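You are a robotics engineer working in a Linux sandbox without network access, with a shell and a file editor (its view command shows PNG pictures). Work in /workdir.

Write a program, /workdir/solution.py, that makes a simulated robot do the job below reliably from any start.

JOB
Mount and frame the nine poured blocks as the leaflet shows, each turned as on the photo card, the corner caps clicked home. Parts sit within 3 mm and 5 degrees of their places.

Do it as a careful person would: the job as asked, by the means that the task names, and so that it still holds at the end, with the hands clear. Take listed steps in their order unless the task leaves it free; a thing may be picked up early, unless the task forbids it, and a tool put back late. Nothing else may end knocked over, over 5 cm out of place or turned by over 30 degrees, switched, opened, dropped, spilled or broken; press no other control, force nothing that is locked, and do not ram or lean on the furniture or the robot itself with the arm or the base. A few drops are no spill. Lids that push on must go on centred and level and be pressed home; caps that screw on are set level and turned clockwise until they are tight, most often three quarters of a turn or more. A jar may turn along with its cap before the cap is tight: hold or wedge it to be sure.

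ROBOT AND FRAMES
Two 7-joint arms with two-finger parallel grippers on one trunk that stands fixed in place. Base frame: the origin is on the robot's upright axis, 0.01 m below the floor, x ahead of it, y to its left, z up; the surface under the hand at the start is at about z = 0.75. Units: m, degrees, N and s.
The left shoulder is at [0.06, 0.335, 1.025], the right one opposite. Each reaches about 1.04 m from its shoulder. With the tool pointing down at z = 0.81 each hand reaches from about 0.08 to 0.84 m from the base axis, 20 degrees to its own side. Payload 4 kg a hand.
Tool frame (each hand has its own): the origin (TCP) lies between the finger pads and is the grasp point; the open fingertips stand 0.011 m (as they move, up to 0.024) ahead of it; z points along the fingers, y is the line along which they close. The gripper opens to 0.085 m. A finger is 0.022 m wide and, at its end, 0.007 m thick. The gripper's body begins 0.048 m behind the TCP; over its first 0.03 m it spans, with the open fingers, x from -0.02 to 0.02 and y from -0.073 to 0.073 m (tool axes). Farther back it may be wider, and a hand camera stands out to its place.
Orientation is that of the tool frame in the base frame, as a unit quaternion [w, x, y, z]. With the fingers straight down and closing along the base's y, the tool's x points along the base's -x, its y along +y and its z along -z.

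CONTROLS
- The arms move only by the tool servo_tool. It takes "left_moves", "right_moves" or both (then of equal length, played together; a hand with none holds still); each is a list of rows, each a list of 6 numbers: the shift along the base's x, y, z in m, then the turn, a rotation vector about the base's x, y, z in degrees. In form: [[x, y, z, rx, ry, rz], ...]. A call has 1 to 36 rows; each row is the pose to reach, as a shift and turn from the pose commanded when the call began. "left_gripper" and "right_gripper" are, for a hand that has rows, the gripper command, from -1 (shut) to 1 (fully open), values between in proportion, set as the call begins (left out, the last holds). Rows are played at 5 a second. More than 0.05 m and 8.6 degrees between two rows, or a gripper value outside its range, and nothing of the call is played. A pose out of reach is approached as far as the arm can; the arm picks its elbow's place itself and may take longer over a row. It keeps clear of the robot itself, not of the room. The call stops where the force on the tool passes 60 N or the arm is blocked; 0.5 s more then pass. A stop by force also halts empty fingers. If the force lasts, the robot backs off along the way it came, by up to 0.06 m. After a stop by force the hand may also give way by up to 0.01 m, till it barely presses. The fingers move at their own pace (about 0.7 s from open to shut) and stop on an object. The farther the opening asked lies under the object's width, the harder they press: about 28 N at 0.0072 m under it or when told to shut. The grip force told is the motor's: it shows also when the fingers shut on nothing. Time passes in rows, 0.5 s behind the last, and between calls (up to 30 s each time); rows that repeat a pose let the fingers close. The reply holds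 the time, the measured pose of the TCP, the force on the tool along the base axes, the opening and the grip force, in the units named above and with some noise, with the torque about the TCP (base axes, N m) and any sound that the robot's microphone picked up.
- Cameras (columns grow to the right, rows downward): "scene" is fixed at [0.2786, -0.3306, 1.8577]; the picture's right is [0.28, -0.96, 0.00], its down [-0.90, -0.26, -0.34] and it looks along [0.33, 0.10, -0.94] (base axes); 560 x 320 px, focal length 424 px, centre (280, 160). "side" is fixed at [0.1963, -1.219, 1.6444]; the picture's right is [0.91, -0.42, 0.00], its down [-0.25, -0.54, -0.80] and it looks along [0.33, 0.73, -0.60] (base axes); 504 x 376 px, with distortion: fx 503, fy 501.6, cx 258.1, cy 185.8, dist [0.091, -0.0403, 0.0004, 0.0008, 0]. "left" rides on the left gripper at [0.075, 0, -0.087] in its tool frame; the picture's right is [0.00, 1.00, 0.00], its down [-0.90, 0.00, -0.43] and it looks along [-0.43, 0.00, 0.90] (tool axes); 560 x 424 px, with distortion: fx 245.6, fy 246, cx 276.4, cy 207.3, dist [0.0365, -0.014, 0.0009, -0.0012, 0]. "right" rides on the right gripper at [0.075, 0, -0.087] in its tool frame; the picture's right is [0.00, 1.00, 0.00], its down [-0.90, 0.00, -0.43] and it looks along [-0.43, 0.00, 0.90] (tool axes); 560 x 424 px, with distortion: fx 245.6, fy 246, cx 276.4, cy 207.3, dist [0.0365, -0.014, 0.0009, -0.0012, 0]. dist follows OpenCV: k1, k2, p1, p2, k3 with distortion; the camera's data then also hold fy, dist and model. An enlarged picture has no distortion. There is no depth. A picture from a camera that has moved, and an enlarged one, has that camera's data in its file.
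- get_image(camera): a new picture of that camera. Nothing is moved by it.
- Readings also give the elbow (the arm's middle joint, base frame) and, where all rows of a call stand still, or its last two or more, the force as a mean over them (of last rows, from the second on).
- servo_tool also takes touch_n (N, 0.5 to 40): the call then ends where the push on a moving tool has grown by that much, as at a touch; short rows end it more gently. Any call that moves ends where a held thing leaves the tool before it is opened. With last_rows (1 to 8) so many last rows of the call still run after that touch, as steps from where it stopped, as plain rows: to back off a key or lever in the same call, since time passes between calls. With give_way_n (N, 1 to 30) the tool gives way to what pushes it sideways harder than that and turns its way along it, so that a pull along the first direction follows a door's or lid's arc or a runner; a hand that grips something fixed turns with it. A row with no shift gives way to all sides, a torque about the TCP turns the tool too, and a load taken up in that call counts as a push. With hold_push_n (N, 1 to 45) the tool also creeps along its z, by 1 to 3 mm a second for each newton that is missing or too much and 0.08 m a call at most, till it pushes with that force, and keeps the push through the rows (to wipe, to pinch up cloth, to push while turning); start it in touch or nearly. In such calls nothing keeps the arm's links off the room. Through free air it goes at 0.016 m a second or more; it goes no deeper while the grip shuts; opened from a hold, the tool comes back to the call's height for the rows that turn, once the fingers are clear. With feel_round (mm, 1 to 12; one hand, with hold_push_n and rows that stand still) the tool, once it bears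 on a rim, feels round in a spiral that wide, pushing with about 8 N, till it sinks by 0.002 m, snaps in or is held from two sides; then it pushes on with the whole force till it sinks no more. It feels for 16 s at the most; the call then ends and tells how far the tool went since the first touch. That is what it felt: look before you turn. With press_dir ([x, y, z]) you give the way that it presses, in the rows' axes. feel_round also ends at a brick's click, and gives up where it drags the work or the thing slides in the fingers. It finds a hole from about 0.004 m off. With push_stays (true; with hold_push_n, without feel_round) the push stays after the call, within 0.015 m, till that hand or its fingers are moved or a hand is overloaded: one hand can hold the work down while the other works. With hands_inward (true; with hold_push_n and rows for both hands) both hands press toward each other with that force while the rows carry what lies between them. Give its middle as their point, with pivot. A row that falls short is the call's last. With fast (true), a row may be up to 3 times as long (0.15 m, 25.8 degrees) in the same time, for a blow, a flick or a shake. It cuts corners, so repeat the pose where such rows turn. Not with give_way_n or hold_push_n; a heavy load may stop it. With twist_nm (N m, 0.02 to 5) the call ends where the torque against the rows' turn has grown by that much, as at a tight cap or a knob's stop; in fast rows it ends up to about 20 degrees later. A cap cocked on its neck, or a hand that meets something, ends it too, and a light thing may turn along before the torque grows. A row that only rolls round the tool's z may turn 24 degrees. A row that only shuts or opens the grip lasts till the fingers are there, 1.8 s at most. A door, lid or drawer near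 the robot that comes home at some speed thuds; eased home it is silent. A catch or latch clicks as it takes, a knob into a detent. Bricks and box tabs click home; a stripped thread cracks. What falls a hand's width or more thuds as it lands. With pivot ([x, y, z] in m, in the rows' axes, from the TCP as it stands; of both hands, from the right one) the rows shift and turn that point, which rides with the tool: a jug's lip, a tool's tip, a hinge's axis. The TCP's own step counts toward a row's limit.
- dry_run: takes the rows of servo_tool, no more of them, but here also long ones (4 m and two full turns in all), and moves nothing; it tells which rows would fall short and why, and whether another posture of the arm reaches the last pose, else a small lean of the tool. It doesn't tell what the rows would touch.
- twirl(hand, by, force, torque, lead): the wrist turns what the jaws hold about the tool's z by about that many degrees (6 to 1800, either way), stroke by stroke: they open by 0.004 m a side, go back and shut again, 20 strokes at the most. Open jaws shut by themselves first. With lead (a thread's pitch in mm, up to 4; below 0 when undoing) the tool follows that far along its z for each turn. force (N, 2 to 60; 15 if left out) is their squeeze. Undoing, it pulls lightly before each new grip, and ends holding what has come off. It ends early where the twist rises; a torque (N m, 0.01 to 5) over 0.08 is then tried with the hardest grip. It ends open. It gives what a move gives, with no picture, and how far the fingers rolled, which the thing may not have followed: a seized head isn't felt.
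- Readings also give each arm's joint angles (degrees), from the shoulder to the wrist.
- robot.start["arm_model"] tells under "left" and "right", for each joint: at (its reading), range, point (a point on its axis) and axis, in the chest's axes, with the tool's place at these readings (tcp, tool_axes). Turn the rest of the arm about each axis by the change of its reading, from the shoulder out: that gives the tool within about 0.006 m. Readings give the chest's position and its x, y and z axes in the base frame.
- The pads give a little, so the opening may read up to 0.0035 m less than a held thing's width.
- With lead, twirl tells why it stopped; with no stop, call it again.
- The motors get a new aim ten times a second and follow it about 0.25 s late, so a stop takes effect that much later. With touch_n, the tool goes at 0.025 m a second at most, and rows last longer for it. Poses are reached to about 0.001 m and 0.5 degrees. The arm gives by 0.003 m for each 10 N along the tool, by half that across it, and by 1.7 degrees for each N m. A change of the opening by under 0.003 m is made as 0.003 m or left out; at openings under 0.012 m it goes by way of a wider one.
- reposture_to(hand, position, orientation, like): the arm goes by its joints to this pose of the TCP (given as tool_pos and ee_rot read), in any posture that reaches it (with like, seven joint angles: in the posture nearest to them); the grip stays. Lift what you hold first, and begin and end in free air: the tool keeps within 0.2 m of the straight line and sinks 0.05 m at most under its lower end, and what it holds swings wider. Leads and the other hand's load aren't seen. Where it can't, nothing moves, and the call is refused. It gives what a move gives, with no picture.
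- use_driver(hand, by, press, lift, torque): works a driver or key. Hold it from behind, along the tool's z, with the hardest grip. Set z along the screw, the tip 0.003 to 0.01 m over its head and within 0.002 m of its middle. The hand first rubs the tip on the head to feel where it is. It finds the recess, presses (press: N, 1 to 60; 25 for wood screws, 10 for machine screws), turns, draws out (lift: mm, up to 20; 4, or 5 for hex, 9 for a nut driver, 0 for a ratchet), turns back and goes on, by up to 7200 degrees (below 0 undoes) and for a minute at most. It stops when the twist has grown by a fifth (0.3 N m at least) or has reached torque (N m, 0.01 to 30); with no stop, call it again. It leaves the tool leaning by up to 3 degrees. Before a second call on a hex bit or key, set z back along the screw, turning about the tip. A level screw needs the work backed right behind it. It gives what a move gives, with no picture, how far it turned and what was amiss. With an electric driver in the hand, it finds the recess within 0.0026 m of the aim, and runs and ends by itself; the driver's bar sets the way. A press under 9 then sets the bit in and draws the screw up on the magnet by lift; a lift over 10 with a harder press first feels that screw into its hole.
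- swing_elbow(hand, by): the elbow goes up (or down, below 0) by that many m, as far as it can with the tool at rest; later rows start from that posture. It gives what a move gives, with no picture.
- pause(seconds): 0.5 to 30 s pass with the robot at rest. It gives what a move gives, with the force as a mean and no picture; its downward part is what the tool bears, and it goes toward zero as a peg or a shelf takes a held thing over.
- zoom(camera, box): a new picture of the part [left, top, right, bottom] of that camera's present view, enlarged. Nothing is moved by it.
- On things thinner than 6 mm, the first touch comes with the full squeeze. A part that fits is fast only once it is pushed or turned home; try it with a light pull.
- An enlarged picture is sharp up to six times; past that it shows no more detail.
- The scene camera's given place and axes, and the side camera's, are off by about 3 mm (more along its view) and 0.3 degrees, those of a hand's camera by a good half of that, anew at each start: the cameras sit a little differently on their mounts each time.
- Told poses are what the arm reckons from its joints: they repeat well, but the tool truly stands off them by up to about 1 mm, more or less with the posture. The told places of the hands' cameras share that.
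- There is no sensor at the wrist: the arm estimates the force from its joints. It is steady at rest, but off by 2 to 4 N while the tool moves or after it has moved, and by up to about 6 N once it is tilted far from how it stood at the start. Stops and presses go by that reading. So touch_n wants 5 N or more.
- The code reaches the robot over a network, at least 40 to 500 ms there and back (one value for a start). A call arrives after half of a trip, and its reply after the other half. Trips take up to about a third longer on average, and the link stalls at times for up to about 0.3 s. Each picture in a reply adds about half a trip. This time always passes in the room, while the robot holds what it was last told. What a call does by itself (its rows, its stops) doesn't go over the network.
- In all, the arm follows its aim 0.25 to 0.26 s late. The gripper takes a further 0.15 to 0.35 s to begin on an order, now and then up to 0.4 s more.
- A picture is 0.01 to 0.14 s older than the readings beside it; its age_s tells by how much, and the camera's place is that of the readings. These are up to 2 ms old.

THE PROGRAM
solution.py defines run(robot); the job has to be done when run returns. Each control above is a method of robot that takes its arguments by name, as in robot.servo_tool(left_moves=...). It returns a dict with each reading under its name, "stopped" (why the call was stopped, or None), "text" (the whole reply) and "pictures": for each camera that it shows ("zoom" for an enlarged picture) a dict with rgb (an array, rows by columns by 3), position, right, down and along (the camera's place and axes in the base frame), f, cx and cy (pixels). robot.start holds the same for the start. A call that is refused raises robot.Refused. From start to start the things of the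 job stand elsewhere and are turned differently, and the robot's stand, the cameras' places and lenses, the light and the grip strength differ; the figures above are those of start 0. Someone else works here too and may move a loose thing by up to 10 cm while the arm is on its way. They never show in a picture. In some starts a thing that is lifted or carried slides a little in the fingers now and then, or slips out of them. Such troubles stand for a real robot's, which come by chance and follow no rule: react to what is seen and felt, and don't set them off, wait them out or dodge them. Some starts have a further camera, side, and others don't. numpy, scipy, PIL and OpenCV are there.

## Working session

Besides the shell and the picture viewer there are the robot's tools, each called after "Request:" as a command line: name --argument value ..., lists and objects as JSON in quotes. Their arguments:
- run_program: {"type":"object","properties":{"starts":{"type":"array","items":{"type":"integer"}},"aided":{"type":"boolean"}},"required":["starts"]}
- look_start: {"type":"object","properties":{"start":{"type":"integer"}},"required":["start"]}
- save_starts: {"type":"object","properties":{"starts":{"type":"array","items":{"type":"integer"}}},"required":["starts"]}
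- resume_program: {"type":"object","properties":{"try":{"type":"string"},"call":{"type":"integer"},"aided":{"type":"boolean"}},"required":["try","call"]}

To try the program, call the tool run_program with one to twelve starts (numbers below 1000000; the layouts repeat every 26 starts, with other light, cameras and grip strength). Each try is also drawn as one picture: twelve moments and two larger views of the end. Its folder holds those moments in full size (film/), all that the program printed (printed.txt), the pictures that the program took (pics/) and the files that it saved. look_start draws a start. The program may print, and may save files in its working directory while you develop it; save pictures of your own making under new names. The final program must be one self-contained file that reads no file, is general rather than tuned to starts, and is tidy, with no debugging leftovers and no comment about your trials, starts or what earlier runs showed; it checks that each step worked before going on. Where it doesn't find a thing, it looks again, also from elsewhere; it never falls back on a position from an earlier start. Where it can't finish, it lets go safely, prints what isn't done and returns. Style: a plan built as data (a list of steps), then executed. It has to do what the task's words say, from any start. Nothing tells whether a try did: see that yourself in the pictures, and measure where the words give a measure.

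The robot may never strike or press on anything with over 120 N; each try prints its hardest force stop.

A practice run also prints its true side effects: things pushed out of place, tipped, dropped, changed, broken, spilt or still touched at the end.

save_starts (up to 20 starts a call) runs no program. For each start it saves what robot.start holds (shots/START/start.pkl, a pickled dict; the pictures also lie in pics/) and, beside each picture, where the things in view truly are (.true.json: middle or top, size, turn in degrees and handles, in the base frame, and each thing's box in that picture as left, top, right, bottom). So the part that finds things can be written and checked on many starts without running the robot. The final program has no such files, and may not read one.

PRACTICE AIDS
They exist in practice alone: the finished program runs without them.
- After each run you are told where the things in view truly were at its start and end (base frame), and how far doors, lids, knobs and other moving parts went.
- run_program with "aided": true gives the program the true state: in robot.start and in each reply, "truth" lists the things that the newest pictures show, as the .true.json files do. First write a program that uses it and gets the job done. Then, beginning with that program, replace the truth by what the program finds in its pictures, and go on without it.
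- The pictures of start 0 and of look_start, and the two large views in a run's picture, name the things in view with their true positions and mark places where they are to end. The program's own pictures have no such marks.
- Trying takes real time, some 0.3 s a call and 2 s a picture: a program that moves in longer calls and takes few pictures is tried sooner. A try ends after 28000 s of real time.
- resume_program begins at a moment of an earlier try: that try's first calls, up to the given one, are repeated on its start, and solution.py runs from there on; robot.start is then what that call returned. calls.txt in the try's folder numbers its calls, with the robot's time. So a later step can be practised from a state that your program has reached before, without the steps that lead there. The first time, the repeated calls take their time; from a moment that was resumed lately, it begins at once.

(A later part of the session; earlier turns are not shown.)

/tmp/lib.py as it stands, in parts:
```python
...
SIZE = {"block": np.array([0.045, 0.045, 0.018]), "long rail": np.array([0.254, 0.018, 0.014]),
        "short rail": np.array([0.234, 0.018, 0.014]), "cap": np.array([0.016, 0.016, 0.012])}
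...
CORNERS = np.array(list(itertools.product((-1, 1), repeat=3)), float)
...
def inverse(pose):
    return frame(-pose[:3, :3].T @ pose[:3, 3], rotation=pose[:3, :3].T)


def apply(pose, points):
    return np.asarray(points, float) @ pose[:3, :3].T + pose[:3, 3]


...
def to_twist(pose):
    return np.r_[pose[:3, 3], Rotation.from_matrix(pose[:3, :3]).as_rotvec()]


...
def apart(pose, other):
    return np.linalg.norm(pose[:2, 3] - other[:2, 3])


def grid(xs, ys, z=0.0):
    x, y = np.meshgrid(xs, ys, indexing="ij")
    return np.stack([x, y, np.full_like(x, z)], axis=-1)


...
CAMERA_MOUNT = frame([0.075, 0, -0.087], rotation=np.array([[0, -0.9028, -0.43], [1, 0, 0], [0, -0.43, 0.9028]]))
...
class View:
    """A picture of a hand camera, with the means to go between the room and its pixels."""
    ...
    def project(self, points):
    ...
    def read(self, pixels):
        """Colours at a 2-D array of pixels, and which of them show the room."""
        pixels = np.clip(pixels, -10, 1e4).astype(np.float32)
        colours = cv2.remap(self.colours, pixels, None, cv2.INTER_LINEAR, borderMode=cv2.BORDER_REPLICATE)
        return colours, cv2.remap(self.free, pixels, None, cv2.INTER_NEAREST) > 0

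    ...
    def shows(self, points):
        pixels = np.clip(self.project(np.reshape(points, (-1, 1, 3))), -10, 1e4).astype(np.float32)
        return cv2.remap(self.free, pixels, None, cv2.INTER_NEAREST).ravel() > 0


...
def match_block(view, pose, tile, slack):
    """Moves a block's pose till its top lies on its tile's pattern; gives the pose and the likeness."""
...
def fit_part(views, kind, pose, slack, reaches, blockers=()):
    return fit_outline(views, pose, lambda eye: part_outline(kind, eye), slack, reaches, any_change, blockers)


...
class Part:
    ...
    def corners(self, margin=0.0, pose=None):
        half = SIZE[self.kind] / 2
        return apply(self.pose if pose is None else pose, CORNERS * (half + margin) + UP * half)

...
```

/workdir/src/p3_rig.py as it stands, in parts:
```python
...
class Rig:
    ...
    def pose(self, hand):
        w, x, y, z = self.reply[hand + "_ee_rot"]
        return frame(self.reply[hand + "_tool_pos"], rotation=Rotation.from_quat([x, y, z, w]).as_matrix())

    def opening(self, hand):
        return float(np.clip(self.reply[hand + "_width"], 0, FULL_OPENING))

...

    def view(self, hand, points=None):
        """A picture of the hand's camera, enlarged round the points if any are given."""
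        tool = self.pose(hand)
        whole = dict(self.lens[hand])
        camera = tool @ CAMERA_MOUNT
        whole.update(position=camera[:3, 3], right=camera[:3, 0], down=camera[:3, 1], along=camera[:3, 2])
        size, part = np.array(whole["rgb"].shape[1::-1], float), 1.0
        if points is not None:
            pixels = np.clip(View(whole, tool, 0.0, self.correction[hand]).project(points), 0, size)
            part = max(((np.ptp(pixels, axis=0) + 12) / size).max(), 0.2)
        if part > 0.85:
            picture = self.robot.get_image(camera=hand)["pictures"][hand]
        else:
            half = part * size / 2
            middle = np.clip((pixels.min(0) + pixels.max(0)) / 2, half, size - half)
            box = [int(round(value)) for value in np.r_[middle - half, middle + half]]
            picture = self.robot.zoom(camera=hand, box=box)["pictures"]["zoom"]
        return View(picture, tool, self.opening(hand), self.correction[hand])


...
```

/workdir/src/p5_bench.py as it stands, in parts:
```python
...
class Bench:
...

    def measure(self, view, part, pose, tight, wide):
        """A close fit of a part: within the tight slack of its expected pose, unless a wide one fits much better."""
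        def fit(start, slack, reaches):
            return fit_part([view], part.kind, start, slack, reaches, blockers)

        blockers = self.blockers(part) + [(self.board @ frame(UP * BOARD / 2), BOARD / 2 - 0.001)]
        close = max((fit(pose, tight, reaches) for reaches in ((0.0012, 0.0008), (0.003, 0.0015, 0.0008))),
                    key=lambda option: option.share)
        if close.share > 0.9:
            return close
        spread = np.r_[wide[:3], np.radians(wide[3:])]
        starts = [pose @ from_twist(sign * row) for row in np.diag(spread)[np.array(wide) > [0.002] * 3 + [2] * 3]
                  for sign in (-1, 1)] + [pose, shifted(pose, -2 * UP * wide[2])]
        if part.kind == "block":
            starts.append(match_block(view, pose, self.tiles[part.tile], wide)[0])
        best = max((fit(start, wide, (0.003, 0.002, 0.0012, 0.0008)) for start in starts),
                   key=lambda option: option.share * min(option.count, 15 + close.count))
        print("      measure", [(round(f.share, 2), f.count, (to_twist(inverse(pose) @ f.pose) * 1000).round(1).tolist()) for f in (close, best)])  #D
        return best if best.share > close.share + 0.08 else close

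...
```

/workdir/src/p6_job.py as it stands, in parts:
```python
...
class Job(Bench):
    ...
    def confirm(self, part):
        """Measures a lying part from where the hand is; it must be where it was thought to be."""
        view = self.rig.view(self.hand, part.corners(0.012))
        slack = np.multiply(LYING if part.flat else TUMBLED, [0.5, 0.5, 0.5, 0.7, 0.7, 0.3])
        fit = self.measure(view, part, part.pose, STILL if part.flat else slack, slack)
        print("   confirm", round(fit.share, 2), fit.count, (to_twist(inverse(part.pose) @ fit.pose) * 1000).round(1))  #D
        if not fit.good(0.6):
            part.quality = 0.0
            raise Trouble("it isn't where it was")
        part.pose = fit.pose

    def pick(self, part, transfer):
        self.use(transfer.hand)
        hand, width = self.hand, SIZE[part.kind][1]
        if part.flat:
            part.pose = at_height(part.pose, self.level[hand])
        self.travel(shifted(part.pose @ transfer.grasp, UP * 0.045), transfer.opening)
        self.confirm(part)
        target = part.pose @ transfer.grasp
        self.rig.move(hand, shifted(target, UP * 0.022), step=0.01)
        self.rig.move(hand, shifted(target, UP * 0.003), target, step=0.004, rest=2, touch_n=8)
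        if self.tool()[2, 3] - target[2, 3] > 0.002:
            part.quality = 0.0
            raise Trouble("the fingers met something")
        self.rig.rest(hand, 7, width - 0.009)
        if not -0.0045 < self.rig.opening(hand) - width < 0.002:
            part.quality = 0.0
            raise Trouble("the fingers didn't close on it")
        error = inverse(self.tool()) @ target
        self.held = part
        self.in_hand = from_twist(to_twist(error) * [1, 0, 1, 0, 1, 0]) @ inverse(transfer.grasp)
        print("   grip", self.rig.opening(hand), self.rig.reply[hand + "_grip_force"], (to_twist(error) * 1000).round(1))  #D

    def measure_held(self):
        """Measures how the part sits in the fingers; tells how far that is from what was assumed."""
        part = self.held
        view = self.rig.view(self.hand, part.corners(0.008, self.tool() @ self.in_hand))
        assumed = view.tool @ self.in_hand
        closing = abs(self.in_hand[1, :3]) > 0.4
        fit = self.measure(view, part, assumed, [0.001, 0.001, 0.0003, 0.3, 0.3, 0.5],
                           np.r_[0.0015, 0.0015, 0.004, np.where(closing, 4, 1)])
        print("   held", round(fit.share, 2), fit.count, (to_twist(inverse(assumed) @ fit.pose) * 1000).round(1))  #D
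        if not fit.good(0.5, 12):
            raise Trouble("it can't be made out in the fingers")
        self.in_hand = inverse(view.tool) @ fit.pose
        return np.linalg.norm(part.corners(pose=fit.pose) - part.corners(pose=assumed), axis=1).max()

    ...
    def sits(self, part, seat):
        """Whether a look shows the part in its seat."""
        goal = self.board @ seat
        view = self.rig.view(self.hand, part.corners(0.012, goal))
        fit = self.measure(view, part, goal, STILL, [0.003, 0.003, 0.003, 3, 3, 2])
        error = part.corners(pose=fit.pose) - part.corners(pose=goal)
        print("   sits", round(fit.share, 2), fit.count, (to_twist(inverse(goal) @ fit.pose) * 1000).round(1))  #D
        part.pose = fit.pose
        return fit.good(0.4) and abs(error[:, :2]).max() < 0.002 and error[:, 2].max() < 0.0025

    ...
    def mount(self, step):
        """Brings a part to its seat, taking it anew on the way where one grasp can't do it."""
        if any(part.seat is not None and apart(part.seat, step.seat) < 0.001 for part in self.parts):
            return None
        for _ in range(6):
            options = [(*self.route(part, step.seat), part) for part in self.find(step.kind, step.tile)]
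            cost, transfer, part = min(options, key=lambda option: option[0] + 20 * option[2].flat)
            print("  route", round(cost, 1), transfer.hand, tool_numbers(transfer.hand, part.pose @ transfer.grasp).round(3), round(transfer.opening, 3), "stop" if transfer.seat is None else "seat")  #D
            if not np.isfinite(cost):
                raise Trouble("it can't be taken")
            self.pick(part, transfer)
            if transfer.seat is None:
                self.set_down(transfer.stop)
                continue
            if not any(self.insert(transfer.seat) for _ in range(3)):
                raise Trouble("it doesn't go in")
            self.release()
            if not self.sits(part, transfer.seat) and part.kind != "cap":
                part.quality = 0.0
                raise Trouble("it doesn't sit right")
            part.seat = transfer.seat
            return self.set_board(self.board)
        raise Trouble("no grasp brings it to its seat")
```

```bash
cd /workdir && cat rec.py dev.py show.py build.sh; cat tr.py; ls; ls runs
```

```text
import pickle as _pk, builtins as _bi, traceback as _tb
np.set_printoptions(legacy='1.25',suppress=True,linewidth=200)
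_lines=[]; _R=[None]
def print(*a): _lines.append(f'{len(_R[0].log)-1:4d} '+' '.join(str(x) for x in a))
class _Rec:
    def __init__(s, r): s._r=r; s.start=r.start; s.Refused=r.Refused; s.log=[('start',{},s._strip(r.start))]
    def _strip(s, o):
        o=dict(o); o['pictures']={k:{a:(b if a!='rgb' else None) for a,b in v.items()} for k,v in o.get('pictures',{}).items()}; return o
    def __getattr__(s, n):
        def f(**k):
            if len(s.log)>_LIMIT: raise KeyboardInterrupt
            try: o=getattr(s._r,n)(**k)
            except s.Refused as e:
                s.log.append((n,k,str(e))); print('REFUSED',n,e); raise
            s.log.append((n,k,s._strip(o)))
            if n not in('zoom','get_image'):
                x={a:b for a,b in o.items() if not a.startswith(('left_','right_','chest','text','time','truth','pictures','stopped','right joints','left joints'))}
                if o['stopped'] and 'as much as was asked' not in o['stopped']: x['stopped']=o['stopped']
                if x: print('   !!',x)
            return o
        return f
_LIMIT=700
_run=run
_ready=Job.get_ready
def _seed(self,step):
    T=self.rig.robot.start.get('truth') or []
    B=[t for t in T if 'board' in t['name']]
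    if B and self.rig.robot.start['time_s']>1:
        b=frame(B[0]['centre'],B[0]['yaw']+90)@frame([-0.0115,0,-0.018])
        for st in make_plan():
            for t in T:
                if st.kind and st.kind.split()[-1] in t['name'] and np.linalg.norm(apply(b@st.seat,UP*SIZE[st.kind]/2)-t['centre'])<.005:
                    self.parts.append(Part(st.kind,b@st.seat,st.tile,1.0,seat=st.seat))
        for h in HANDS:
            if self.rig.pose(h)[2,3]<1: self.rig.lift(h,.15,.03)
    _ready(self,step)
Job.get_ready=_seed
def run(robot):
    r=_R[0]=_Rec(robot)
    try: _run(r)
    except BaseException: print('CRASH: '+_tb.format_exc()[-700:])
    finally:
        _pk.dump(r.log,open('rec.pkl','wb')); open('log.txt','w').write('\n'.join(_lines)+'\n')
        _bi.print('\n'.join(l for l in _lines if l[5]!=' ' and (':' in l or 'framed' in l))[-900:])
import pickle,glob,json,cv2,numpy as np,os,sys,re
from mont import mont
np.set_printoptions(precision=3,suppress=True,linewidth=200)
def source(): return ''.join(open(f).read() for f in sorted(glob.glob('/workdir/src/p*.py')))
open('/tmp/lib.py','w').write(source()); sys.path.insert(0,'/tmp'); sys.dont_write_bytecode=True
import lib
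from lib import *
def load(run):
    log=pickle.load(open(run+'/rec.pkl','rb'))
    files=sorted((f for f in glob.glob(run+'/pics/*.png') if not os.path.basename(f).startswith('000_')),key=lambda f:int(os.path.basename(f).split('_')[0]))
    k=0
    for n,a,o in log:
        if isinstance(o,str): continue
        for c,p in o['pictures'].items():
            if n=='start': p['file']=f'{run}/pics/000_{c}.png'
            else: p['file']=files[k] if k<len(files) else None; k+=1
    return log
def fill(p):
    p=dict(p); p['rgb']=cv2.imread(p['file'])[...,::-1].copy(); return p
def views(run):
    out=[];st=None
    for i,(n,a,o) in enumerate(load(run)):
        if isinstance(o,str): continue
        if 'left_tool_pos' in o: st=o
        if n in('zoom','get_image') and a['camera'] in HANDS:
            h=a['camera']; w,x,y,z=st[h+'_ee_rot']
            v=View(fill(list(o['pictures'].values())[0]),frame(st[h+'_tool_pos'],rotation=Rotation.from_quat([x,y,z,w]).as_matrix()),st[h+'_width'],np.eye(4))
            v.hand=h; v.truth=o.get('truth'); v.call=i; out.append(v)
    return out
def save(ims,cols,sc=1,labels=None): cv2.imwrite('/tmp/m.png',mont([np.clip(i,0,255).astype(np.uint8)[...,::-1] if i.ndim==3 else np.clip(i,0,255).astype(np.uint8) for i in ims],cols,sc,labels))
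NAMES=['purple','pink','red','blue','white','orange','teal','green','yellow']
def true_parts(truth):
    out=[]
    for t in truth or []:
        n=t['name']; k='block' if 'block' in n else n.split()[0]+' rail' if 'rail' in n else 'cap' if 'cap' in n else None
        if k: out.append(Part(k,frame(np.array(t['centre'])-UP*SIZE[k][2]/2,t['yaw']+(90 if k=='block' else 0)),NAMES.index(n.split()[0]) if k=='block' else None,t['tilt']))
    return out
def draw(v,pose,rows,col=(0,255,0),sc=1,im=None):
    im=cv2.resize(v.rgb,None,fx=sc,fy=sc,interpolation=cv2.INTER_CUBIC) if im is None else im
    P=apply(pose,rows[:,:3])
    for p in (v.project(P[v.shows(P)])+.5)*sc-.5: cv2.circle(im,tuple(int(round(x*16)) for x in p),16,col,-1,cv2.LINE_AA,4)
    return im
def overlay(v,pose,outline,contrast=any_change,blockers=(),sc=2,reach=.001):
    im=cv2.resize(v.rgb,None,fx=sc,fy=sc,interpolation=cv2.INTER_CUBIC)
    r=seek_edges(v,pose,outline(apply(inverse(pose),v.eye)),reach,contrast,blockers)
    if r is None: return im
    _,pts,pix,nor,w,s=r; P=v.project(apply(pose,pts)); e=((P-pix)*nor).sum(1)
    for p,ee,ww,ss in zip((P+.5)*sc-.5,e,w,s):
        col=(0,0,255) if ww<=.15 else (0,255,0) if abs(ee)<2.5*max(.45,.00012*ss) else (255,0,0)
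        cv2.circle(im,tuple(int(round(x*16)) for x in p),20,col,-1,cv2.LINE_AA,4)
    return im
from dev import *
import sys
run=sys.argv[1]; calls=[int(c) for c in sys.argv[2:]]
log=load(run); ims=[];lab=[]
for c in calls:
    for k,p in log[c][2]['pictures'].items(): ims.append(cv2.resize(fill(p)['rgb'],(560,424),interpolation=cv2.INTER_AREA)); lab.append(str(c))
save(ims,min(3,len(ims)),1 if len(ims)<5 else 0.8,lab)
#!/bin/bash
cd /workdir
if [ "$1" = final ]; then cat src/p*.py | grep -v '#D$' > solution.py; else cat src/p*.py rec.py > solution.py; fi
python3 -B -c "import solution"
import json,glob,numpy as np
def truth(s):
    T={}
    for f in glob.glob(f'shots/{s}/pics/*.true.json'):
        for t in json.load(open(f))['things']:
            T[(t['name'],tuple(t.get('centre',t.get('top'))))]=t
    return list(T.values())
if __name__=='__main__':
    import pickle
    keys=set()
    for s in range(26):
        T=truth(s)
        st=pickle.load(open(f'shots/{s}/start.pkl','rb'))
        for t in T: keys|=set(t.keys())|{t['name']}
        f=lambda n:' '.join(f"({t['centre'][0]:.2f},{t['centre'][1]:.2f},{t['yaw']:.0f})" for t in T if n in t['name'])
        b=[t for t in T if 'board' in t['name']][0]
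        print(s,'z',b['foot_top_z'][0],'B',f('board'),'L',f('long'),'S',f('short'),'C',' '.join(f"({t['centre'][0]:.2f},{t['centre'][1]:.2f})" for t in T if 'cap' in t['name']), {t['tilt'] for t in T}, 'f',st['pictures']['left']['f'],st['pictures']['left']['rgb'].shape)
    print(keys)
    P=np.array([t['centre'] for s in range(26) for t in truth(s) if 'block' in t['name']]); print(P.min(0),P.max(0))
    print({(t['name'][-5:],tuple(t['size'])) for s in range(26) for t in truth(s)})
build.sh
cal.pkl
dev.py
ex_base.py
geo0.py
geo1.py
mont.py
pics
rec.py
runs
shots
show.py
slides.py
solution.py
src
start0
t1.py
t2.py
t3.py
t_board.py
t_card.py
t_parts.py
tr.py
003_start9
004_start9
005_start9
006_start0
006_start11
006_start13
006_start15
006_start19
006_start22
006_start23
006_start4
006_start5
006_start7
007_start9
008_start9
009_start9
010_start7
010_start9
011_start9
```

```bash
cd /workdir && ls runs/011_start9 start0/pics && head -150 runs/011_start9/log.txt | cut -c1-230
```

```text
runs/011_start9:
calls.txt
film
film.png
log.txt
pics
printed.txt
rec.pkl
solution.py

start0/pics:
000_left.json
000_left.png
000_right.json
000_right.png
000_scene.json
000_scene.png
000_side.json
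000_side.png
   2 unfold the arms 484.1
   6 find the board, the card and the parts 501.1
  30 calibrate the left camera 558.7
  45 calibrate the right camera 593.0
  61 bring the board within reach 635.7
  61 top left block 635.7
  61 top middle block 635.7
  61 top right block 635.7
  61 middle left block 635.7
  61 middle middle block 635.7
  61 middle right block 635.7
  61 bottom left block 635.7
  61 bottom middle block 635.7
  61 bottom right block 635.7
  61 left rail 635.7
  61   route 1.3 left [ 0.68   0.117  0.762 -1.249 10.071 -0.004] 0.034 seat
  66       measure [(0.83, 157, [-0.3, -0.9, 0.6, -0.2, -1.2, 0.6]), (0.84, 160, [-0.2, -0.9, 0.3, -0.2, -0.5, 1.1])]
  66    confirm 0.83 157 [-0.3 -0.9  0.6 -0.2 -1.2  0.6]
  69    grip 0.0179 17.3 [-0.   0.3  0.2  3.6  4.6  3.5]
  73    board 0.94 192 [ 0.2  0.4 -0.1  0.  -0.  -3.4]
  73    exact 0.95 192 [ 0. -0. -0.  0. -0. -0.]
  74       measure [(0.75, 91, [-0.0, 0.5, -0.1, -1.2, 1.5, -6.3]), (0.98, 131, [0.8, 0.1, -6.9, 5.6, -43.9, -2.5])]
  74    held 0.98 131 [  0.8   0.1  -6.9   5.6 -43.9  -2.5]
  76       align [ 0.24 -0.04] 0.33 None
  77       measure [(0.83, 108, [0.1, -0.2, 0.1, 0.4, -2.4, 1.2]), (0.94, 119, [-0.6, 0.1, 4.4, -10.5, 17.4, -0.6])]
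  77    held 0.94 119 [ -0.6   0.1   4.4 -10.5  17.4  -0.6]
  78       align [-0.02 -0.04] 0.31 None
  79    held 0.93 119 [-0.1  0.3  0.1 -1.4  0.5  0.1]
  81       measure [(0.88, 111, [-0.2, 0.0, 0.1, -0.4, 0.2, 0.7]), (0.88, 110, [-0.2, -0.0, 1.3, -4.5, 10.1, 0.7])]
  81    held 0.88 111 [-0.2  0.   0.1 -0.4  0.2  0.7]
  82    down 2.2 [-1.   0.1  1. ]
  83       measure [(0.87, 111, [0.2, -0.2, 0.1, -0.4, 0.7, 0.6]), (0.87, 109, [0.2, -0.2, 1.6, -4.2, 13.2, 0.5])]
  83    held 0.87 111 [ 0.2 -0.2  0.1 -0.4  0.7  0.6]
  87    board 0.93 193 [ 0.2 -0.1 -0.   0.  -0.  -0.6]
  87    exact 0.93 193 [ 0. -0. -0.  0. -0. -0.]
  88       measure [(0.82, 103, [0.2, 0.1, 0.0, 0.1, 0.4, -3.9]), (0.94, 128, [0.8, -0.3, -5.8, 9.7, -40.4, -0.0])]
  88    held 0.94 128 [  0.8  -0.3  -5.8   9.7 -40.4  -0. ]
  90       align [-0.2  -0.17] 0.71 None
  91       measure [(0.82, 111, [-0.0, 0.3, 0.0, -0.4, -0.1, 0.9]), (0.96, 123, [-0.5, 0.6, 5.6, -13.1, 37.1, -1.7])]
  91    held 0.96 123 [ -0.5   0.6   5.6 -13.1  37.1  -1.7]
  92       align [-0.25 -0.06] 0.26 None
  93    held 0.94 117 [-0.2 -0.3  0.1 -1.  -0.3  1.6]
  95       measure [(0.89, 112, [-0.0, 0.3, 0.1, -0.9, 0.5, 0.5]), (0.9, 114, [-0.1, 0.2, 1.4, -6.8, 11.2, 0.5])]
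  95    held 0.89 112 [-0.   0.3  0.1 -0.9  0.5  0.5]
  96    down 6.0 [-2.  -0.1  1.3]
  97    held 0.93 115 [-1.2  0.3 -0.3 -1.2  7.6 -1.4]
 101    board 0.95 192 [-0.3  0.3  0.2  0.  -0.  -0.3]
 101    exact 0.95 192 [-0.  -0.   0.   0.  -0.   0.1]
 102       measure [(0.82, 102, [-0.1, 0.6, -0.1, -2.0, 3.7, -4.7]), (0.95, 134, [1.6, -0.2, -11.7, 3.1, -63.1, 1.2])]
 102    held 0.95 134 [  1.6  -0.2 -11.7   3.1 -63.1   1.2]
 104       align [-0.14 -0.02] 0.21 None
 105    held 0.91 131 [ 0.4 -0.2  0.2 -0.1 -0.7  0.9]
 107       measure [(0.87, 124, [-0.1, -0.2, 0.1, 0.2, -0.7, 0.9]), (0.95, 128, [-0.7, -0.1, 5.1, -12.0, 27.1, -0.5])]
 107    held 0.95 128 [ -0.7  -0.1   5.1 -12.   27.1  -0.5]
 108 left rail: it doesn't go in
 110    held 0.97 131 [-0.5 -0.4  0.3  0.9 -2.4  1.5]
 114 left rail 732.1
 114   route 1.2 left [ 0.62   0.125  0.765 -0.134 10.     0.   ] 0.034 seat
 116       measure [(0.82, 156, [1.2, -0.2, 0.6, -0.3, -1.2, 0.0]), (0.84, 161, [1.3, -0.1, 0.3, -0.2, -0.4, 0.3])]
 116    confirm 0.82 156 [ 1.2 -0.2  0.6 -0.3 -1.2  0. ]
 119    grip 0.0179 20.7 [-0.3 -0.3  0.2 -4.5 -4.5 -0.1]
 123    board 0.91 181 [ 0.1  0.2 -0.1  0.  -0.  -0.9]
 123    exact 0.91 181 [ 0. -0. -0.  0. -0. -0.]
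 124       measure [(0.78, 95, [0.1, -0.2, -0.1, 1.2, 0.8, 1.6]), (0.94, 122, [0.9, 0.3, -8.8, 4.1, -66.1, -2.3])]
 124    held 0.94 122 [  0.9   0.3  -8.8   4.1 -66.1  -2.3]
 126       align [-0.   -0.15] 0.18 None
 127       measure [(0.81, 108, [0.3, -0.3, 0.1, 0.3, -3.0, 1.9]), (0.94, 119, [-0.5, 0.0, 6.0, -14.3, 26.8, -1.1])]
 127    held 0.94 119 [ -0.5   0.    6.  -14.3  26.8  -1.1]
 128       align [-0.18 -0.42] 0.67 None
 129    held 0.94 119 [-0.1  0.1  0.  -1.4  2.2  1.3]
 131       measure [(0.87, 110, [-0.0, -0.3, 0.1, -0.9, 2.2, -0.0]), (0.86, 108, [0.0, -0.3, 2.1, -7.5, 22.3, 0.0])]
 131    held 0.87 110 [-0.  -0.3  0.1 -0.9  2.2 -0. ]
 132    down 1.8 [-1.8 -0.8  2.1]
 133       measure [(0.87, 109, [-0.1, 0.1, 0.1, -0.6, 0.2, -0.1]), (0.91, 109, [-0.3, 0.1, 3.2, -8.9, 22.2, -0.6])]
 133    held 0.87 109 [-0.1  0.1  0.1 -0.6  0.2 -0.1]
 137    board 0.93 187 [ 0.1 -0.4 -0.   0.  -0.   0.4]
 137    exact 0.93 186 [ 0. -0. -0.  0. -0.  0.]
 138       measure [(0.77, 96, [0.3, 0.2, -0.0, -0.2, -0.7, -1.2]), (0.86, 112, [0.8, 0.0, -5.6, 10.5, -40.3, 1.2])]
 138    held 0.86 112 [  0.8   0.   -5.6  10.5 -40.3   1.2]
 140       align [ 0.16 -0.29] 0.74 None
 141       measure [(0.8, 106, [0.1, -0.3, 0.1, -0.4, -1.4, 0.2]), (0.95, 120, [-0.5, 0.0, 5.5, -13.2, 31.8, -2.5])]
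 141    held 0.95 120 [ -0.5   0.    5.5 -13.2  31.8  -2.5]
 142       align [0.1  0.46] 0.49 None
 143    held 0.92 120 [-0.2  0.   0.  -1.3  1.9  2.4]
 145       measure [(0.84, 107, [0.4, -0.1, 0.1, -0.2, 0.3, 0.5]), (0.84, 106, [0.4, -0.1, 1.7, -2.9, 14.4, 0.3])]
 145    held 0.84 107 [ 0.4 -0.1  0.1 -0.2  0.3  0.5]
 146    down -1.8 [-2.9 -1.   4.2]
 149       measure [(0.88, 169, [0.4, -0.2, 0.2, 0.2, -1.1, 1.0]), (0.94, 176, [-0.5, -0.6, 2.2, -31.8, -16.2, 1.8])]
 149    sits 0.88 169 [ 0.4 -0.2  0.2  0.2 -1.1  1. ]
 149 right rail 784.7
 149   route inf right [  0.691  -0.008   0.763  -2.706 -19.911   0.03 ] 0.0 seat
 149 right rail: it can't be taken
 149 right rail 784.7
 149   route inf right [  0.691  -0.008   0.763  -2.706 -19.911   0.03 ] 0.0 seat
 149 right rail: it can't be taken
 149 right rail 784.7
 149   route inf right [  0.691  -0.008   0.763  -2.706 -19.911   0.03 ] 0.0 seat
 149 right rail: it can't be taken
 149 right rail 784.7
 149   route inf right [  0.691  -0.008   0.763  -2.706 -19.911   0.03 ] 0.0 seat
 149 right rail: it can't be taken
 149 right rail 784.7
 149   route inf right [  0.691  -0.008   0.763  -2.706 -19.911   0.03 ] 0.0 seat
 149 right rail: it can't be taken
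 149 right rail 784.7
 149   route inf right [  0.691  -0.008   0.763  -2.706 -19.911   0.03 ] 0.0 seat
 149 right rail: it can't be taken
 149 right rail 784.7
 149   route inf right [  0.691  -0.008   0.763  -2.706 -19.911   0.03 ] 0.0 seat
 149 right rail: it can't be taken
 149 right rail 784.7
 149   route inf right [  0.691  -0.008   0.763  -2.706 -19.911   0.03 ] 0.0 seat
 149 right rail: it can't be taken
 149 right rail 784.7
 149   route inf right [  0.691  -0.008   0.763  -2.706 -19.911   0.03 ] 0.0 seat
 149 right rail: it can't be taken
 149 right rail 784.7
 149   route inf right [  0.691  -0.008   0.763  -2.706 -19.911   0.03 ] 0.0 seat
 149 right rail: it can't be taken
 150 Not done: right rail; top rail; bottom rail; top left cap; top right cap; bottom left cap; bottom right cap
```

View /workdir/start0/pics/000_scene.png

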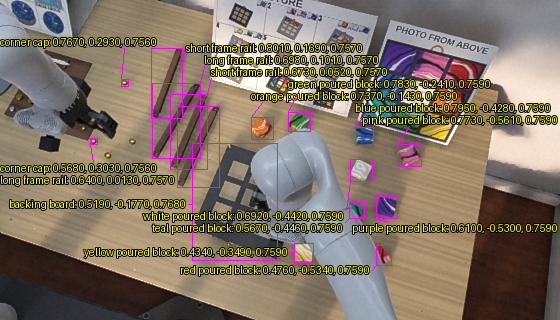

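View /workdir/runs/011_start9/film.png

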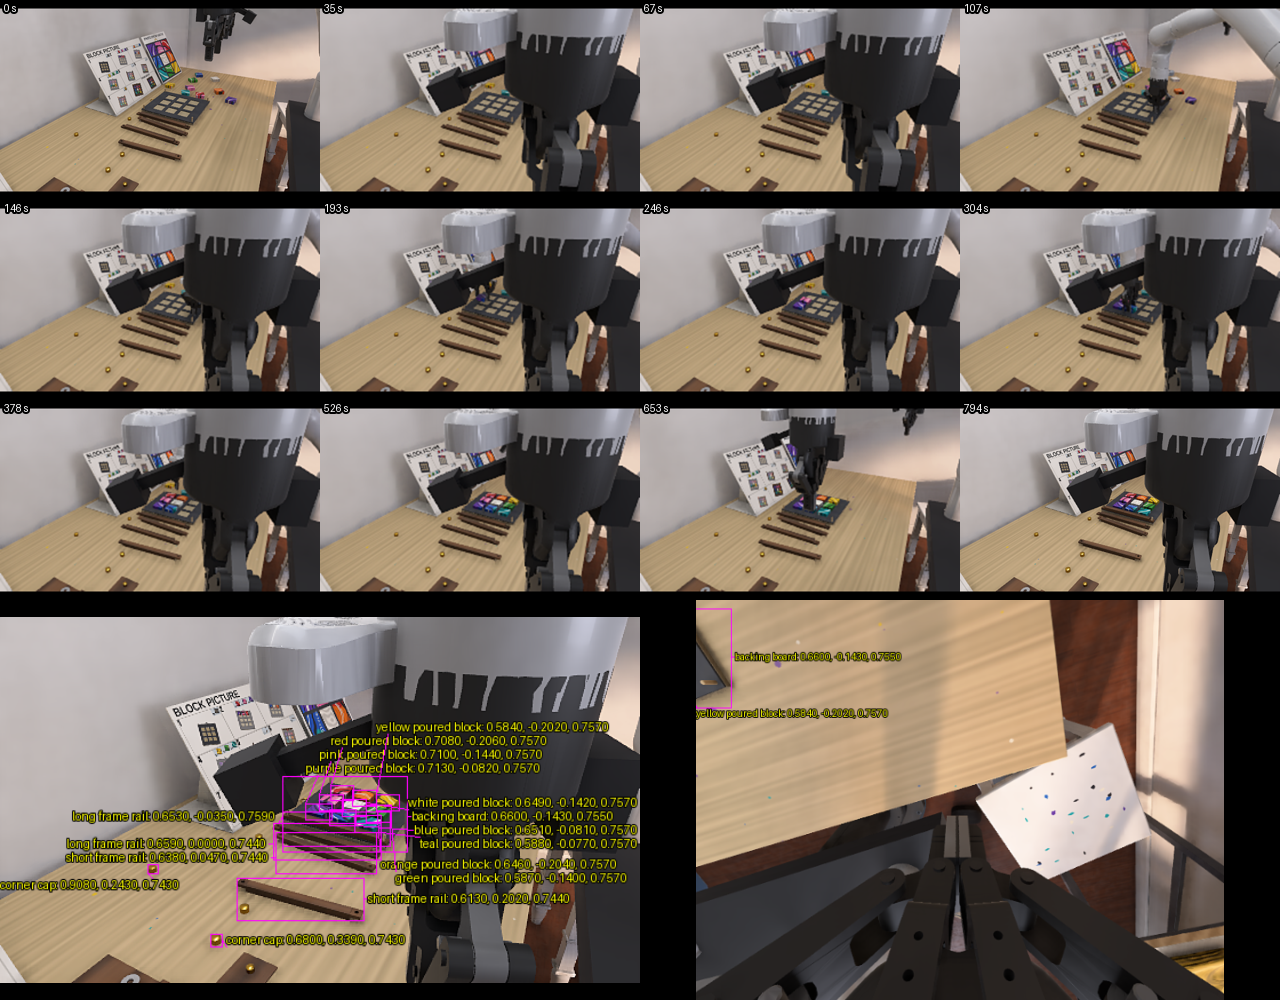

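```bash
cd /workdir && python3 show.py runs/011_start9 66 72 74 77 83 149 && python3 tr.py | cut -c1-200 | head -27
```

```text
0 z 0.75 B (0.52,-0.18,86) L (0.64,0.01,176) (0.70,0.10,-8) S (0.67,0.05,-1) (0.80,0.17,3) C (0.57,0.30) (0.77,0.29) {0} f 245.6 (424, 560, 3)
1 z 0.746 B (0.55,-0.13,-93) L (0.53,0.05,-170) (0.48,0.32,168) S (0.55,0.14,-173) (0.61,0.21,-11) C (0.30,0.08) (0.76,0.06) {0} f 245.6 (424, 560, 3)
2 z 0.735 B (0.68,-0.01,-87) L (0.62,0.15,6) (0.79,0.29,-167) S (0.66,0.19,5) (0.79,0.46,-163) C (0.60,0.40) (0.80,0.21) {0} f 245.6 (424, 560, 3)
3 z 0.737 B (0.63,-0.13,-92) L (0.67,0.04,-12) (0.69,0.12,180) S (0.53,0.30,11) (0.61,0.20,-6) C (0.41,0.05) (0.40,-0.09) {0} f 245.6 (424, 560, 3)
4 z 0.742 B (0.64,-0.03,-86) L (0.41,-0.03,-90) (0.76,0.45,-89) S (0.61,0.20,-10) (0.59,0.29,16) C (0.51,0.37) (0.54,0.13) {0} f 245.6 (424, 560, 3)
5 z 0.731 B (0.56,0.01,87) L (0.60,0.15,-4) (0.79,0.45,12) S (0.68,0.20,-3) (0.42,0.36,-80) C (0.65,0.25) (0.94,0.36) {0} f 245.6 (424, 560, 3)
6 z 0.742 B (0.60,0.04,-86) L (0.63,0.20,3) (0.64,0.31,5) S (0.68,0.25,3) (0.78,0.40,0) C (0.63,0.48) (0.83,0.33) {0} f 245.6 (424, 560, 3)
7 z 0.732 B (0.65,-0.13,-83) L (0.63,0.05,2) (0.59,0.10,7) S (0.60,0.16,-177) (0.47,0.20,-4) C (0.69,0.35) (0.75,0.21) {0} f 245.6 (424, 560, 3)
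8 z 0.735 B (0.66,-0.10,-91) L (0.59,0.09,-7) (0.79,0.37,43) S (0.66,0.12,-4) (0.78,0.21,-167) C (0.60,0.18) (0.45,0.25) {0} f 245.6 (424, 560, 3)
9 z 0.737 B (0.66,-0.14,-92) L (0.66,0.00,-3) (0.66,0.12,-1) S (0.64,0.05,-7) (0.61,0.20,-176) C (0.91,0.24) (0.68,0.34) {0} f 245.6 (424, 560, 3)
10 z 0.741 B (0.67,-0.12,-85) L (0.71,0.04,0) (0.68,0.12,4) S (0.71,0.08,2) (0.69,0.29,-156) C (0.81,0.16) (0.41,0.06) {0} f 245.6 (424, 560, 3)
11 z 0.732 B (0.67,0.08,-82) L (0.61,0.24,14) (0.68,0.36,13) S (0.65,0.31,15) (0.81,0.51,-81) C (0.47,0.49) (0.53,0.50) {0} f 245.6 (424, 560, 3)
12 z 0.741 B (0.65,0.01,-96) L (0.64,0.17,3) (0.66,0.28,1) S (0.74,0.37,3) (0.46,0.41,84) C (0.69,0.47) (0.56,0.41) {0} f 245.6 (424, 560, 3)
13 z 0.735 B (0.72,-0.05,-87) L (0.74,0.11,-1) (0.73,0.23,-2) S (0.73,0.18,-3) (0.92,0.29,-111) C (0.78,0.29) (0.74,0.34) {0} f 245.6 (424, 560, 3)
14 z 0.749 B (0.59,-0.03,-89) L (0.68,0.13,5) (0.59,0.21,-11) S (0.51,0.42,2) (0.59,0.30,178) C (0.65,0.35) (0.46,0.35) {0} f 245.6 (424, 560, 3)
15 z 0.734 B (0.66,-0.09,-94) L (0.69,0.05,-5) (0.92,0.33,-148) S (0.52,0.16,168) (0.63,0.22,-5) C (0.74,0.10) (0.56,0.31) {0} f 245.6 (424, 560, 3)
16 z 0.734 B (0.70,0.12,-80) L (0.63,0.26,10) (0.71,0.39,10) S (0.69,0.32,12) (0.73,0.46,6) C (0.46,0.32) (0.73,0.52) {0} f 245.6 (424, 560, 3)
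17 z 0.737 B (0.63,-0.14,-91) L (0.53,0.04,-1) (0.60,0.12,-1) S (0.60,0.08,-2) (0.65,0.18,-7) C (0.43,0.28) (0.48,0.17) {0} f 245.6 (424, 560, 3)
18 z 0.746 B (0.64,-0.12,-92) L (0.61,0.05,1) (0.69,0.30,-172) S (0.64,0.09,0) (0.61,0.17,9) C (0.66,0.24) (0.80,0.17) {0} f 245.6 (424, 560, 3)
19 z 0.743 B (0.69,-0.13,-96) L (0.58,0.06,-12) (0.81,0.10,-12) S (0.77,0.07,-12) (0.72,0.27,168) C (0.55,0.19) (0.81,0.01) {0} f 245.6 (424, 560, 3)
20 z 0.741 B (0.66,0.06,-82) L (0.59,0.22,-173) (0.62,0.34,4) S (0.60,0.30,6) (0.60,0.41,15) C (0.46,0.25) (0.84,0.48) {0} f 245.6 (424, 560, 3)
21 z 0.735 B (0.69,0.00,-93) L (0.69,0.16,1) (0.73,0.29,2) S (0.73,0.24,9) (0.73,0.34,2) C (0.89,0.27) (0.51,0.46) {0} f 245.6 (424, 560, 3)
22 z 0.734 B (0.67,-0.19,-99) L (0.71,-0.01,-10) (0.83,0.06,-10) S (0.86,0.24,8) (0.45,0.09,20) C (0.51,-0.03) (0.91,0.13) {0} f 245.6 (424, 560, 3)
23 z 0.73 B (0.63,0.07,-88) L (0.61,0.24,3) (0.63,0.32,-1) S (0.64,0.28,3) (0.54,0.38,-1) C (0.69,0.39) (0.46,0.33) {0} f 245.6 (424, 560, 3)
24 z 0.745 B (0.61,-0.11,-96) L (0.58,0.07,-1) (0.61,0.29,10) S (0.50,0.15,-6) (0.56,0.20,2) C (0.71,0.16) (0.41,-0.04) {0} f 245.6 (424, 560, 3)
25 z 0.748 B (0.65,-0.13,-102) L (0.69,0.03,-7) (0.74,0.29,5) S (0.70,0.07,-9) (0.75,0.14,-23) C (0.45,0.03) (0.55,0.17) {0} f 245.6 (424, 560, 3)
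{'box', 'yaw', 'purple poured block', 'name', 'long frame rail', 'short frame rail', 'teal poured block', 'corner cap', 'size', 'blue poured block', 'orange poured block', 'pink poured block', 'tilt',
```

View /tmp/m.png

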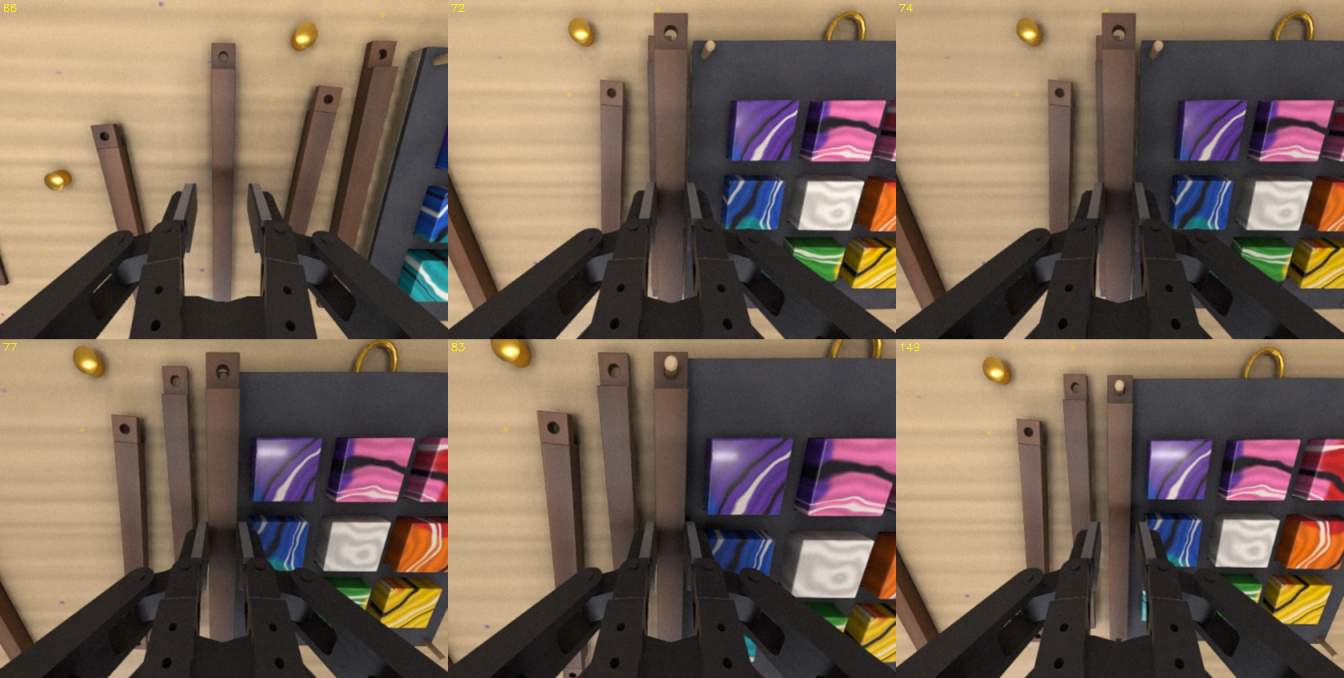

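```bash
cd /workdir && python3 - <<'E'
import re
def sub(f,a,b,n=1):
    s=open(f).read(); assert s.count(a)>=1,(f,a); open(f,'w').write(s.replace(a,b) if n==0 else s.replace(a,b,n))
f='src/p3_rig.py'
sub(f,'''    def view(self, hand, points=None):
        """A picture of the hand's camera, enlarged round the points if any are given."""
        tool = self.pose(hand)
        whole = dict(self.lens[hand])
        camera = tool @ CAMERA_MOUNT
        whole.update(position=camera[:3, 3], right=camera[:3, 0], down=camera[:3, 1], along=camera[:3, 2])
        size, part = np.array(whole["rgb"].shape[1::-1], float), 1.0
        if points is not None:
            pixels = np.clip(View(whole, tool, 0.0, self.correction[hand]).project(points), 0, size)
''','''    def outlook(self, hand):
        """What the hand's camera has in view, without taking a picture."""
        camera = self.pose(hand) @ CAMERA_MOUNT
        picture = dict(self.lens[hand], position=camera[:3, 3], right=camera[:3, 0], down=camera[:3, 1], along=camera[:3, 2])
        return View(picture, self.pose(hand), self.opening(hand), self.correction[hand])

    def view(self, hand, points=None):
        """A picture of the hand's camera, enlarged round the points if any are given."""
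        size, part = np.array(self.lens[hand]["rgb"].shape[1::-1], float), 1.0
        if points is not None:
            pixels = np.clip(self.outlook(hand).project(points), 0, size)
''')
sub(f,'return View(picture, tool, self.opening(hand), self.correction[hand])','return View(picture, self.pose(hand), self.opening(hand), self.correction[hand])')
f='src/p5_bench.py'
sub(f,'''    def measure(self, view, part, pose, tight, wide):
        """A close fit of a part: within the tight slack of its expected pose, unless a wide one fits much better."""
        def fit(start, slack, reaches):
            return fit_part([view], part.kind, start, slack, reaches, blockers)

''','''    def close_views(self, part, pose):
        """An enlarged picture of a part; of a rail, one of either end of what is in view of it."""
        length, _, height = SIZE[part.kind]
        spine = grid(np.linspace(0.012 - length / 2, length / 2 - 0.012, 40), [0.0], height)[:, 0]
        spine = spine[self.rig.outlook(self.hand).shows(apply(pose, spine))]
        if "rail" not in part.kind or len(spine) < 2:
            return [self.rig.view(self.hand, part.corners(0.01, pose))]
        return [self.rig.view(self.hand, apply(pose, end + CORNERS * [0.016, 0.014, 0.002])) for end in spine[[0, -1]]]

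    def measure(self, part, pose, tight, wide):
        """A close fit of a part: within the tight slack of its expected pose, unless a wide one fits much better."""
        def fit(start, slack, reaches):
            return fit_part(views, part.kind, start, slack, reaches, blockers)

        views = self.close_views(part, pose)
''')
sub(f,'starts.append(match_block(view, pose','starts.append(match_block(views[0], pose')
f='src/p6_job.py'
sub(f,'''        view = self.rig.view(self.hand, part.corners(0.012))
''','')
sub(f,'self.measure(view, part,','self.measure(part,',0)
sub(f,'''        part = self.held
        view = self.rig.view(self.hand, part.corners(0.008, self.tool() @ self.in_hand))
        assumed = view.tool @ self.in_hand
''','''        part, assumed = self.held, self.tool() @ self.in_hand
''')
sub(f,'inverse(view.tool) @ fit.pose','inverse(self.tool()) @ fit.pose')
sub(f,'''        view = self.rig.view(self.hand, part.corners(0.012, goal))
''','')
sub(f,'''min(options, key=lambda option: option[0] + 20 * option[2].flat)''','''min(options, key=lambda o: o[0] + 100 * o[2].flat + 50 * apart(o[2].pose, self.board))''')
sub(f,'''(to_twist(error) * 1000).round(1))  #D
''','''(to_twist(error) * 1000).round(1))  #D
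        if part.kind != "block": self.close_views(part, part.pose)  #D
''')
E
cat > ed.py <<'E'
def sub(f,a,b,n=1):
    f='/workdir/src/'+f if not f.startswith('/') else f
    s=open(f).read(); assert s.count(a)>=1,(f,a); assert n==0 or s.count(a)==1,('ambiguous',f,a); open(f,'w').write(s.replace(a,b))
def swap(f,start,end,new):
    f='/workdir/src/'+f
    s=open(f).read(); assert s.count(start)==1,(f,start,s.count(start)); i=s.index(start); j=s.index(end,i+1) if end else len(s); open(f,'w').write(s[:i]+new+s[j:])
E
sed -i 's/_LIMIT=700/_LIMIT=330/' rec.py; ./build.sh
```

```text
(no output)
```

Request:
resume_program --try "010_start9" --call 231 --aided true

```text
start 9: the program ran to its end; ended at 697 s after 91 calls; force stops 0; side effects: none; picture: runs/012_start9/film.png
truly, at the start (base frame, m): backing board middle [0.659, -0.142, 0.755], turned -92.0 degrees; purple poured block middle [0.425, -0.317, 0.746], turned 170.0 degrees; pink poured block middle [0.665, -0.38, 0.746], turned -140.0 degrees; red poured block middle [0.584, -0.307, 0.746], turned -70.0 degrees; blue poured block middle [0.685, -0.615, 0.746], turned 122.0 degrees; white poured block middle [0.57, -0.583, 0.746], turned 39.0 degrees; orange poured block middle [0.506, -0.404, 0.746], turned 123.0 degrees; teal poured block middle [0.664, -0.303, 0.746], turned -155.0 degrees; green poured block middle [0.69, -0.506, 0.746], turned -46.0 degrees; yellow poured block middle [0.781, -0.363, 0.746], turned -2.0 degrees; long frame rail middle [0.659, 0.0, 0.744], turned -3.0 degrees; short frame rail middle [0.638, 0.047, 0.744], turned -7.0 degrees; long frame rail middle [0.66, 0.116, 0.744], turned -1.0 degrees; short frame rail middle [0.613, 0.202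, 0.744], turned -176.0 degrees; corner cap middle [0.908, 0.243, 0.743], turned -85.0 degrees; corner cap middle [0.68, 0.339, 0.743], turned -32.0 degrees
truly, at the end (base frame, m): backing board middle [0.66, -0.143, 0.755], turned -92.0 degrees; purple poured block middle [0.713, -0.082, 0.757], turned -92.0 degrees; pink poured block middle [0.71, -0.144, 0.757], turned -92.0 degrees; red poured block middle [0.708, -0.206, 0.757], turned -92.0 degrees; blue poured block middle [0.651, -0.081, 0.757], turned -92.0 degrees; white poured block middle [0.649, -0.142, 0.757], turned -92.0 degrees; orange poured block middle [0.646, -0.204, 0.757], turned -92.0 degrees; teal poured block middle [0.588, -0.077, 0.757], turned -92.0 degrees; green poured block middle [0.586, -0.14, 0.757], turned -93.0 degrees; yellow poured block middle [0.584, -0.202, 0.757], turned -92.0 degrees; long frame rail middle [0.659, 0.0, 0.744], turned -3.0 degrees; short frame rail middle [0.638, 0.047, 0.744], turned -7.0 degrees; long frame rail middle [0.653, -0.034, 0.759], turned -2.0 degrees; short frame rail middle [0.613, 0.202, 0.744], turned -176.0 degrees; corner cap middle [0.908, 0.243, 0.743], turned -85.0 degrees; corner cap middle [0.68, 0.339, 0.743], turned -32.0 degrees
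  90 right rail: it can't be taken
  90 right rail: it can't be taken
  90 right rail: it can't be taken
  90 right rail: it can't be taken
  90 right rail: it can't be taken
  90 right rail: it can't be taken
  90 right rail: it can't be taken
  90 right rail: it can't be taken
  90 right rail: it can't be taken
  90 right rail: it can't be taken
  91 Not done: right rail; top rail; bottom rail; top left cap; top right cap; bottom left cap; bottom right cap
```

```bash
cd /workdir && sed -n 15,48p runs/012_start9/log.txt | cut -c1-200; python3 show.py runs/012_start9 71 72 77 78 81 82
```

```text
  61 left rail 635.5
  61   route 1.3 left [ 0.68   0.117  0.761 -1.219 10.002 -0.002] 0.034 seat
  67    confirm 0.95 87 [-0.3 -1.   0.3  0.1 -0.2 -1.3]
  70    grip 0.0179 17.2 [-0.   0.  -0.   5.7  4.4  5. ]
  76    board 0.97 199 [ 0.2  0.7  0.1  0.  -0.  -2.3]
  76    exact 0.97 199 [-0.  0.  0.  0. -0.  0.]
  78       measure [(0.86, 69, [0.2, 0.3, -0.1, 0.3, 0.9, -2.4]), (0.91, 75, [0.3, 0.2, -1.6, 3.7, -10.3, -1.7])]
  78    held 0.86 69 [ 0.2  0.3 -0.1  0.3  0.9 -2.4]
  80       align [ 0.27 -0.07] 0.44 None
  82    held 0.91 73 [ 0.1  0.2 -0.2 -0.1 -0.8 -1.6]
  85    held 0.91 73 [-0.1 -0.1 -0.2 -0.4 -0.6  1.1]
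  86    down -0.3 [-1.5 -1.2  2.8]
  90       measure [(0.8, 72, [0.5, 0.2, -0.5, -0.1, 0.0, -2.3]), (0.8, 72, [1.2, 0.3, -2.7, 6.2, 1.6, -2.0])]
  90    sits 0.8 72 [ 0.5  0.2 -0.5 -0.1  0.  -2.3]
  90 right rail 686.7
  90   route inf right [  0.691  -0.007   0.763  -2.71  -19.91    0.029] 0.0 seat
  90 right rail: it can't be taken
  90 right rail 686.7
  90   route inf right [  0.691  -0.007   0.763  -2.71  -19.91    0.029] 0.0 seat
  90 right rail: it can't be taken
  90 right rail 686.7
  90   route inf right [  0.691  -0.007   0.763  -2.71  -19.91    0.029] 0.0 seat
  90 right rail: it can't be taken
  90 right rail 686.7
  90   route inf right [  0.691  -0.007   0.763  -2.71  -19.91    0.029] 0.0 seat
  90 right rail: it can't be taken
  90 right rail 686.7
  90   route inf right [  0.691  -0.007   0.763  -2.71  -19.91    0.029] 0.0 seat
  90 right rail: it can't be taken
  90 right rail 686.7
  90   route inf right [  0.691  -0.007   0.763  -2.71  -19.91    0.029] 0.0 seat
  90 right rail: it can't be taken
  90 right rail 686.7
  90   route inf right [  0.691  -0.007   0.763  -2.71  -19.91    0.029] 0.0 seat
```

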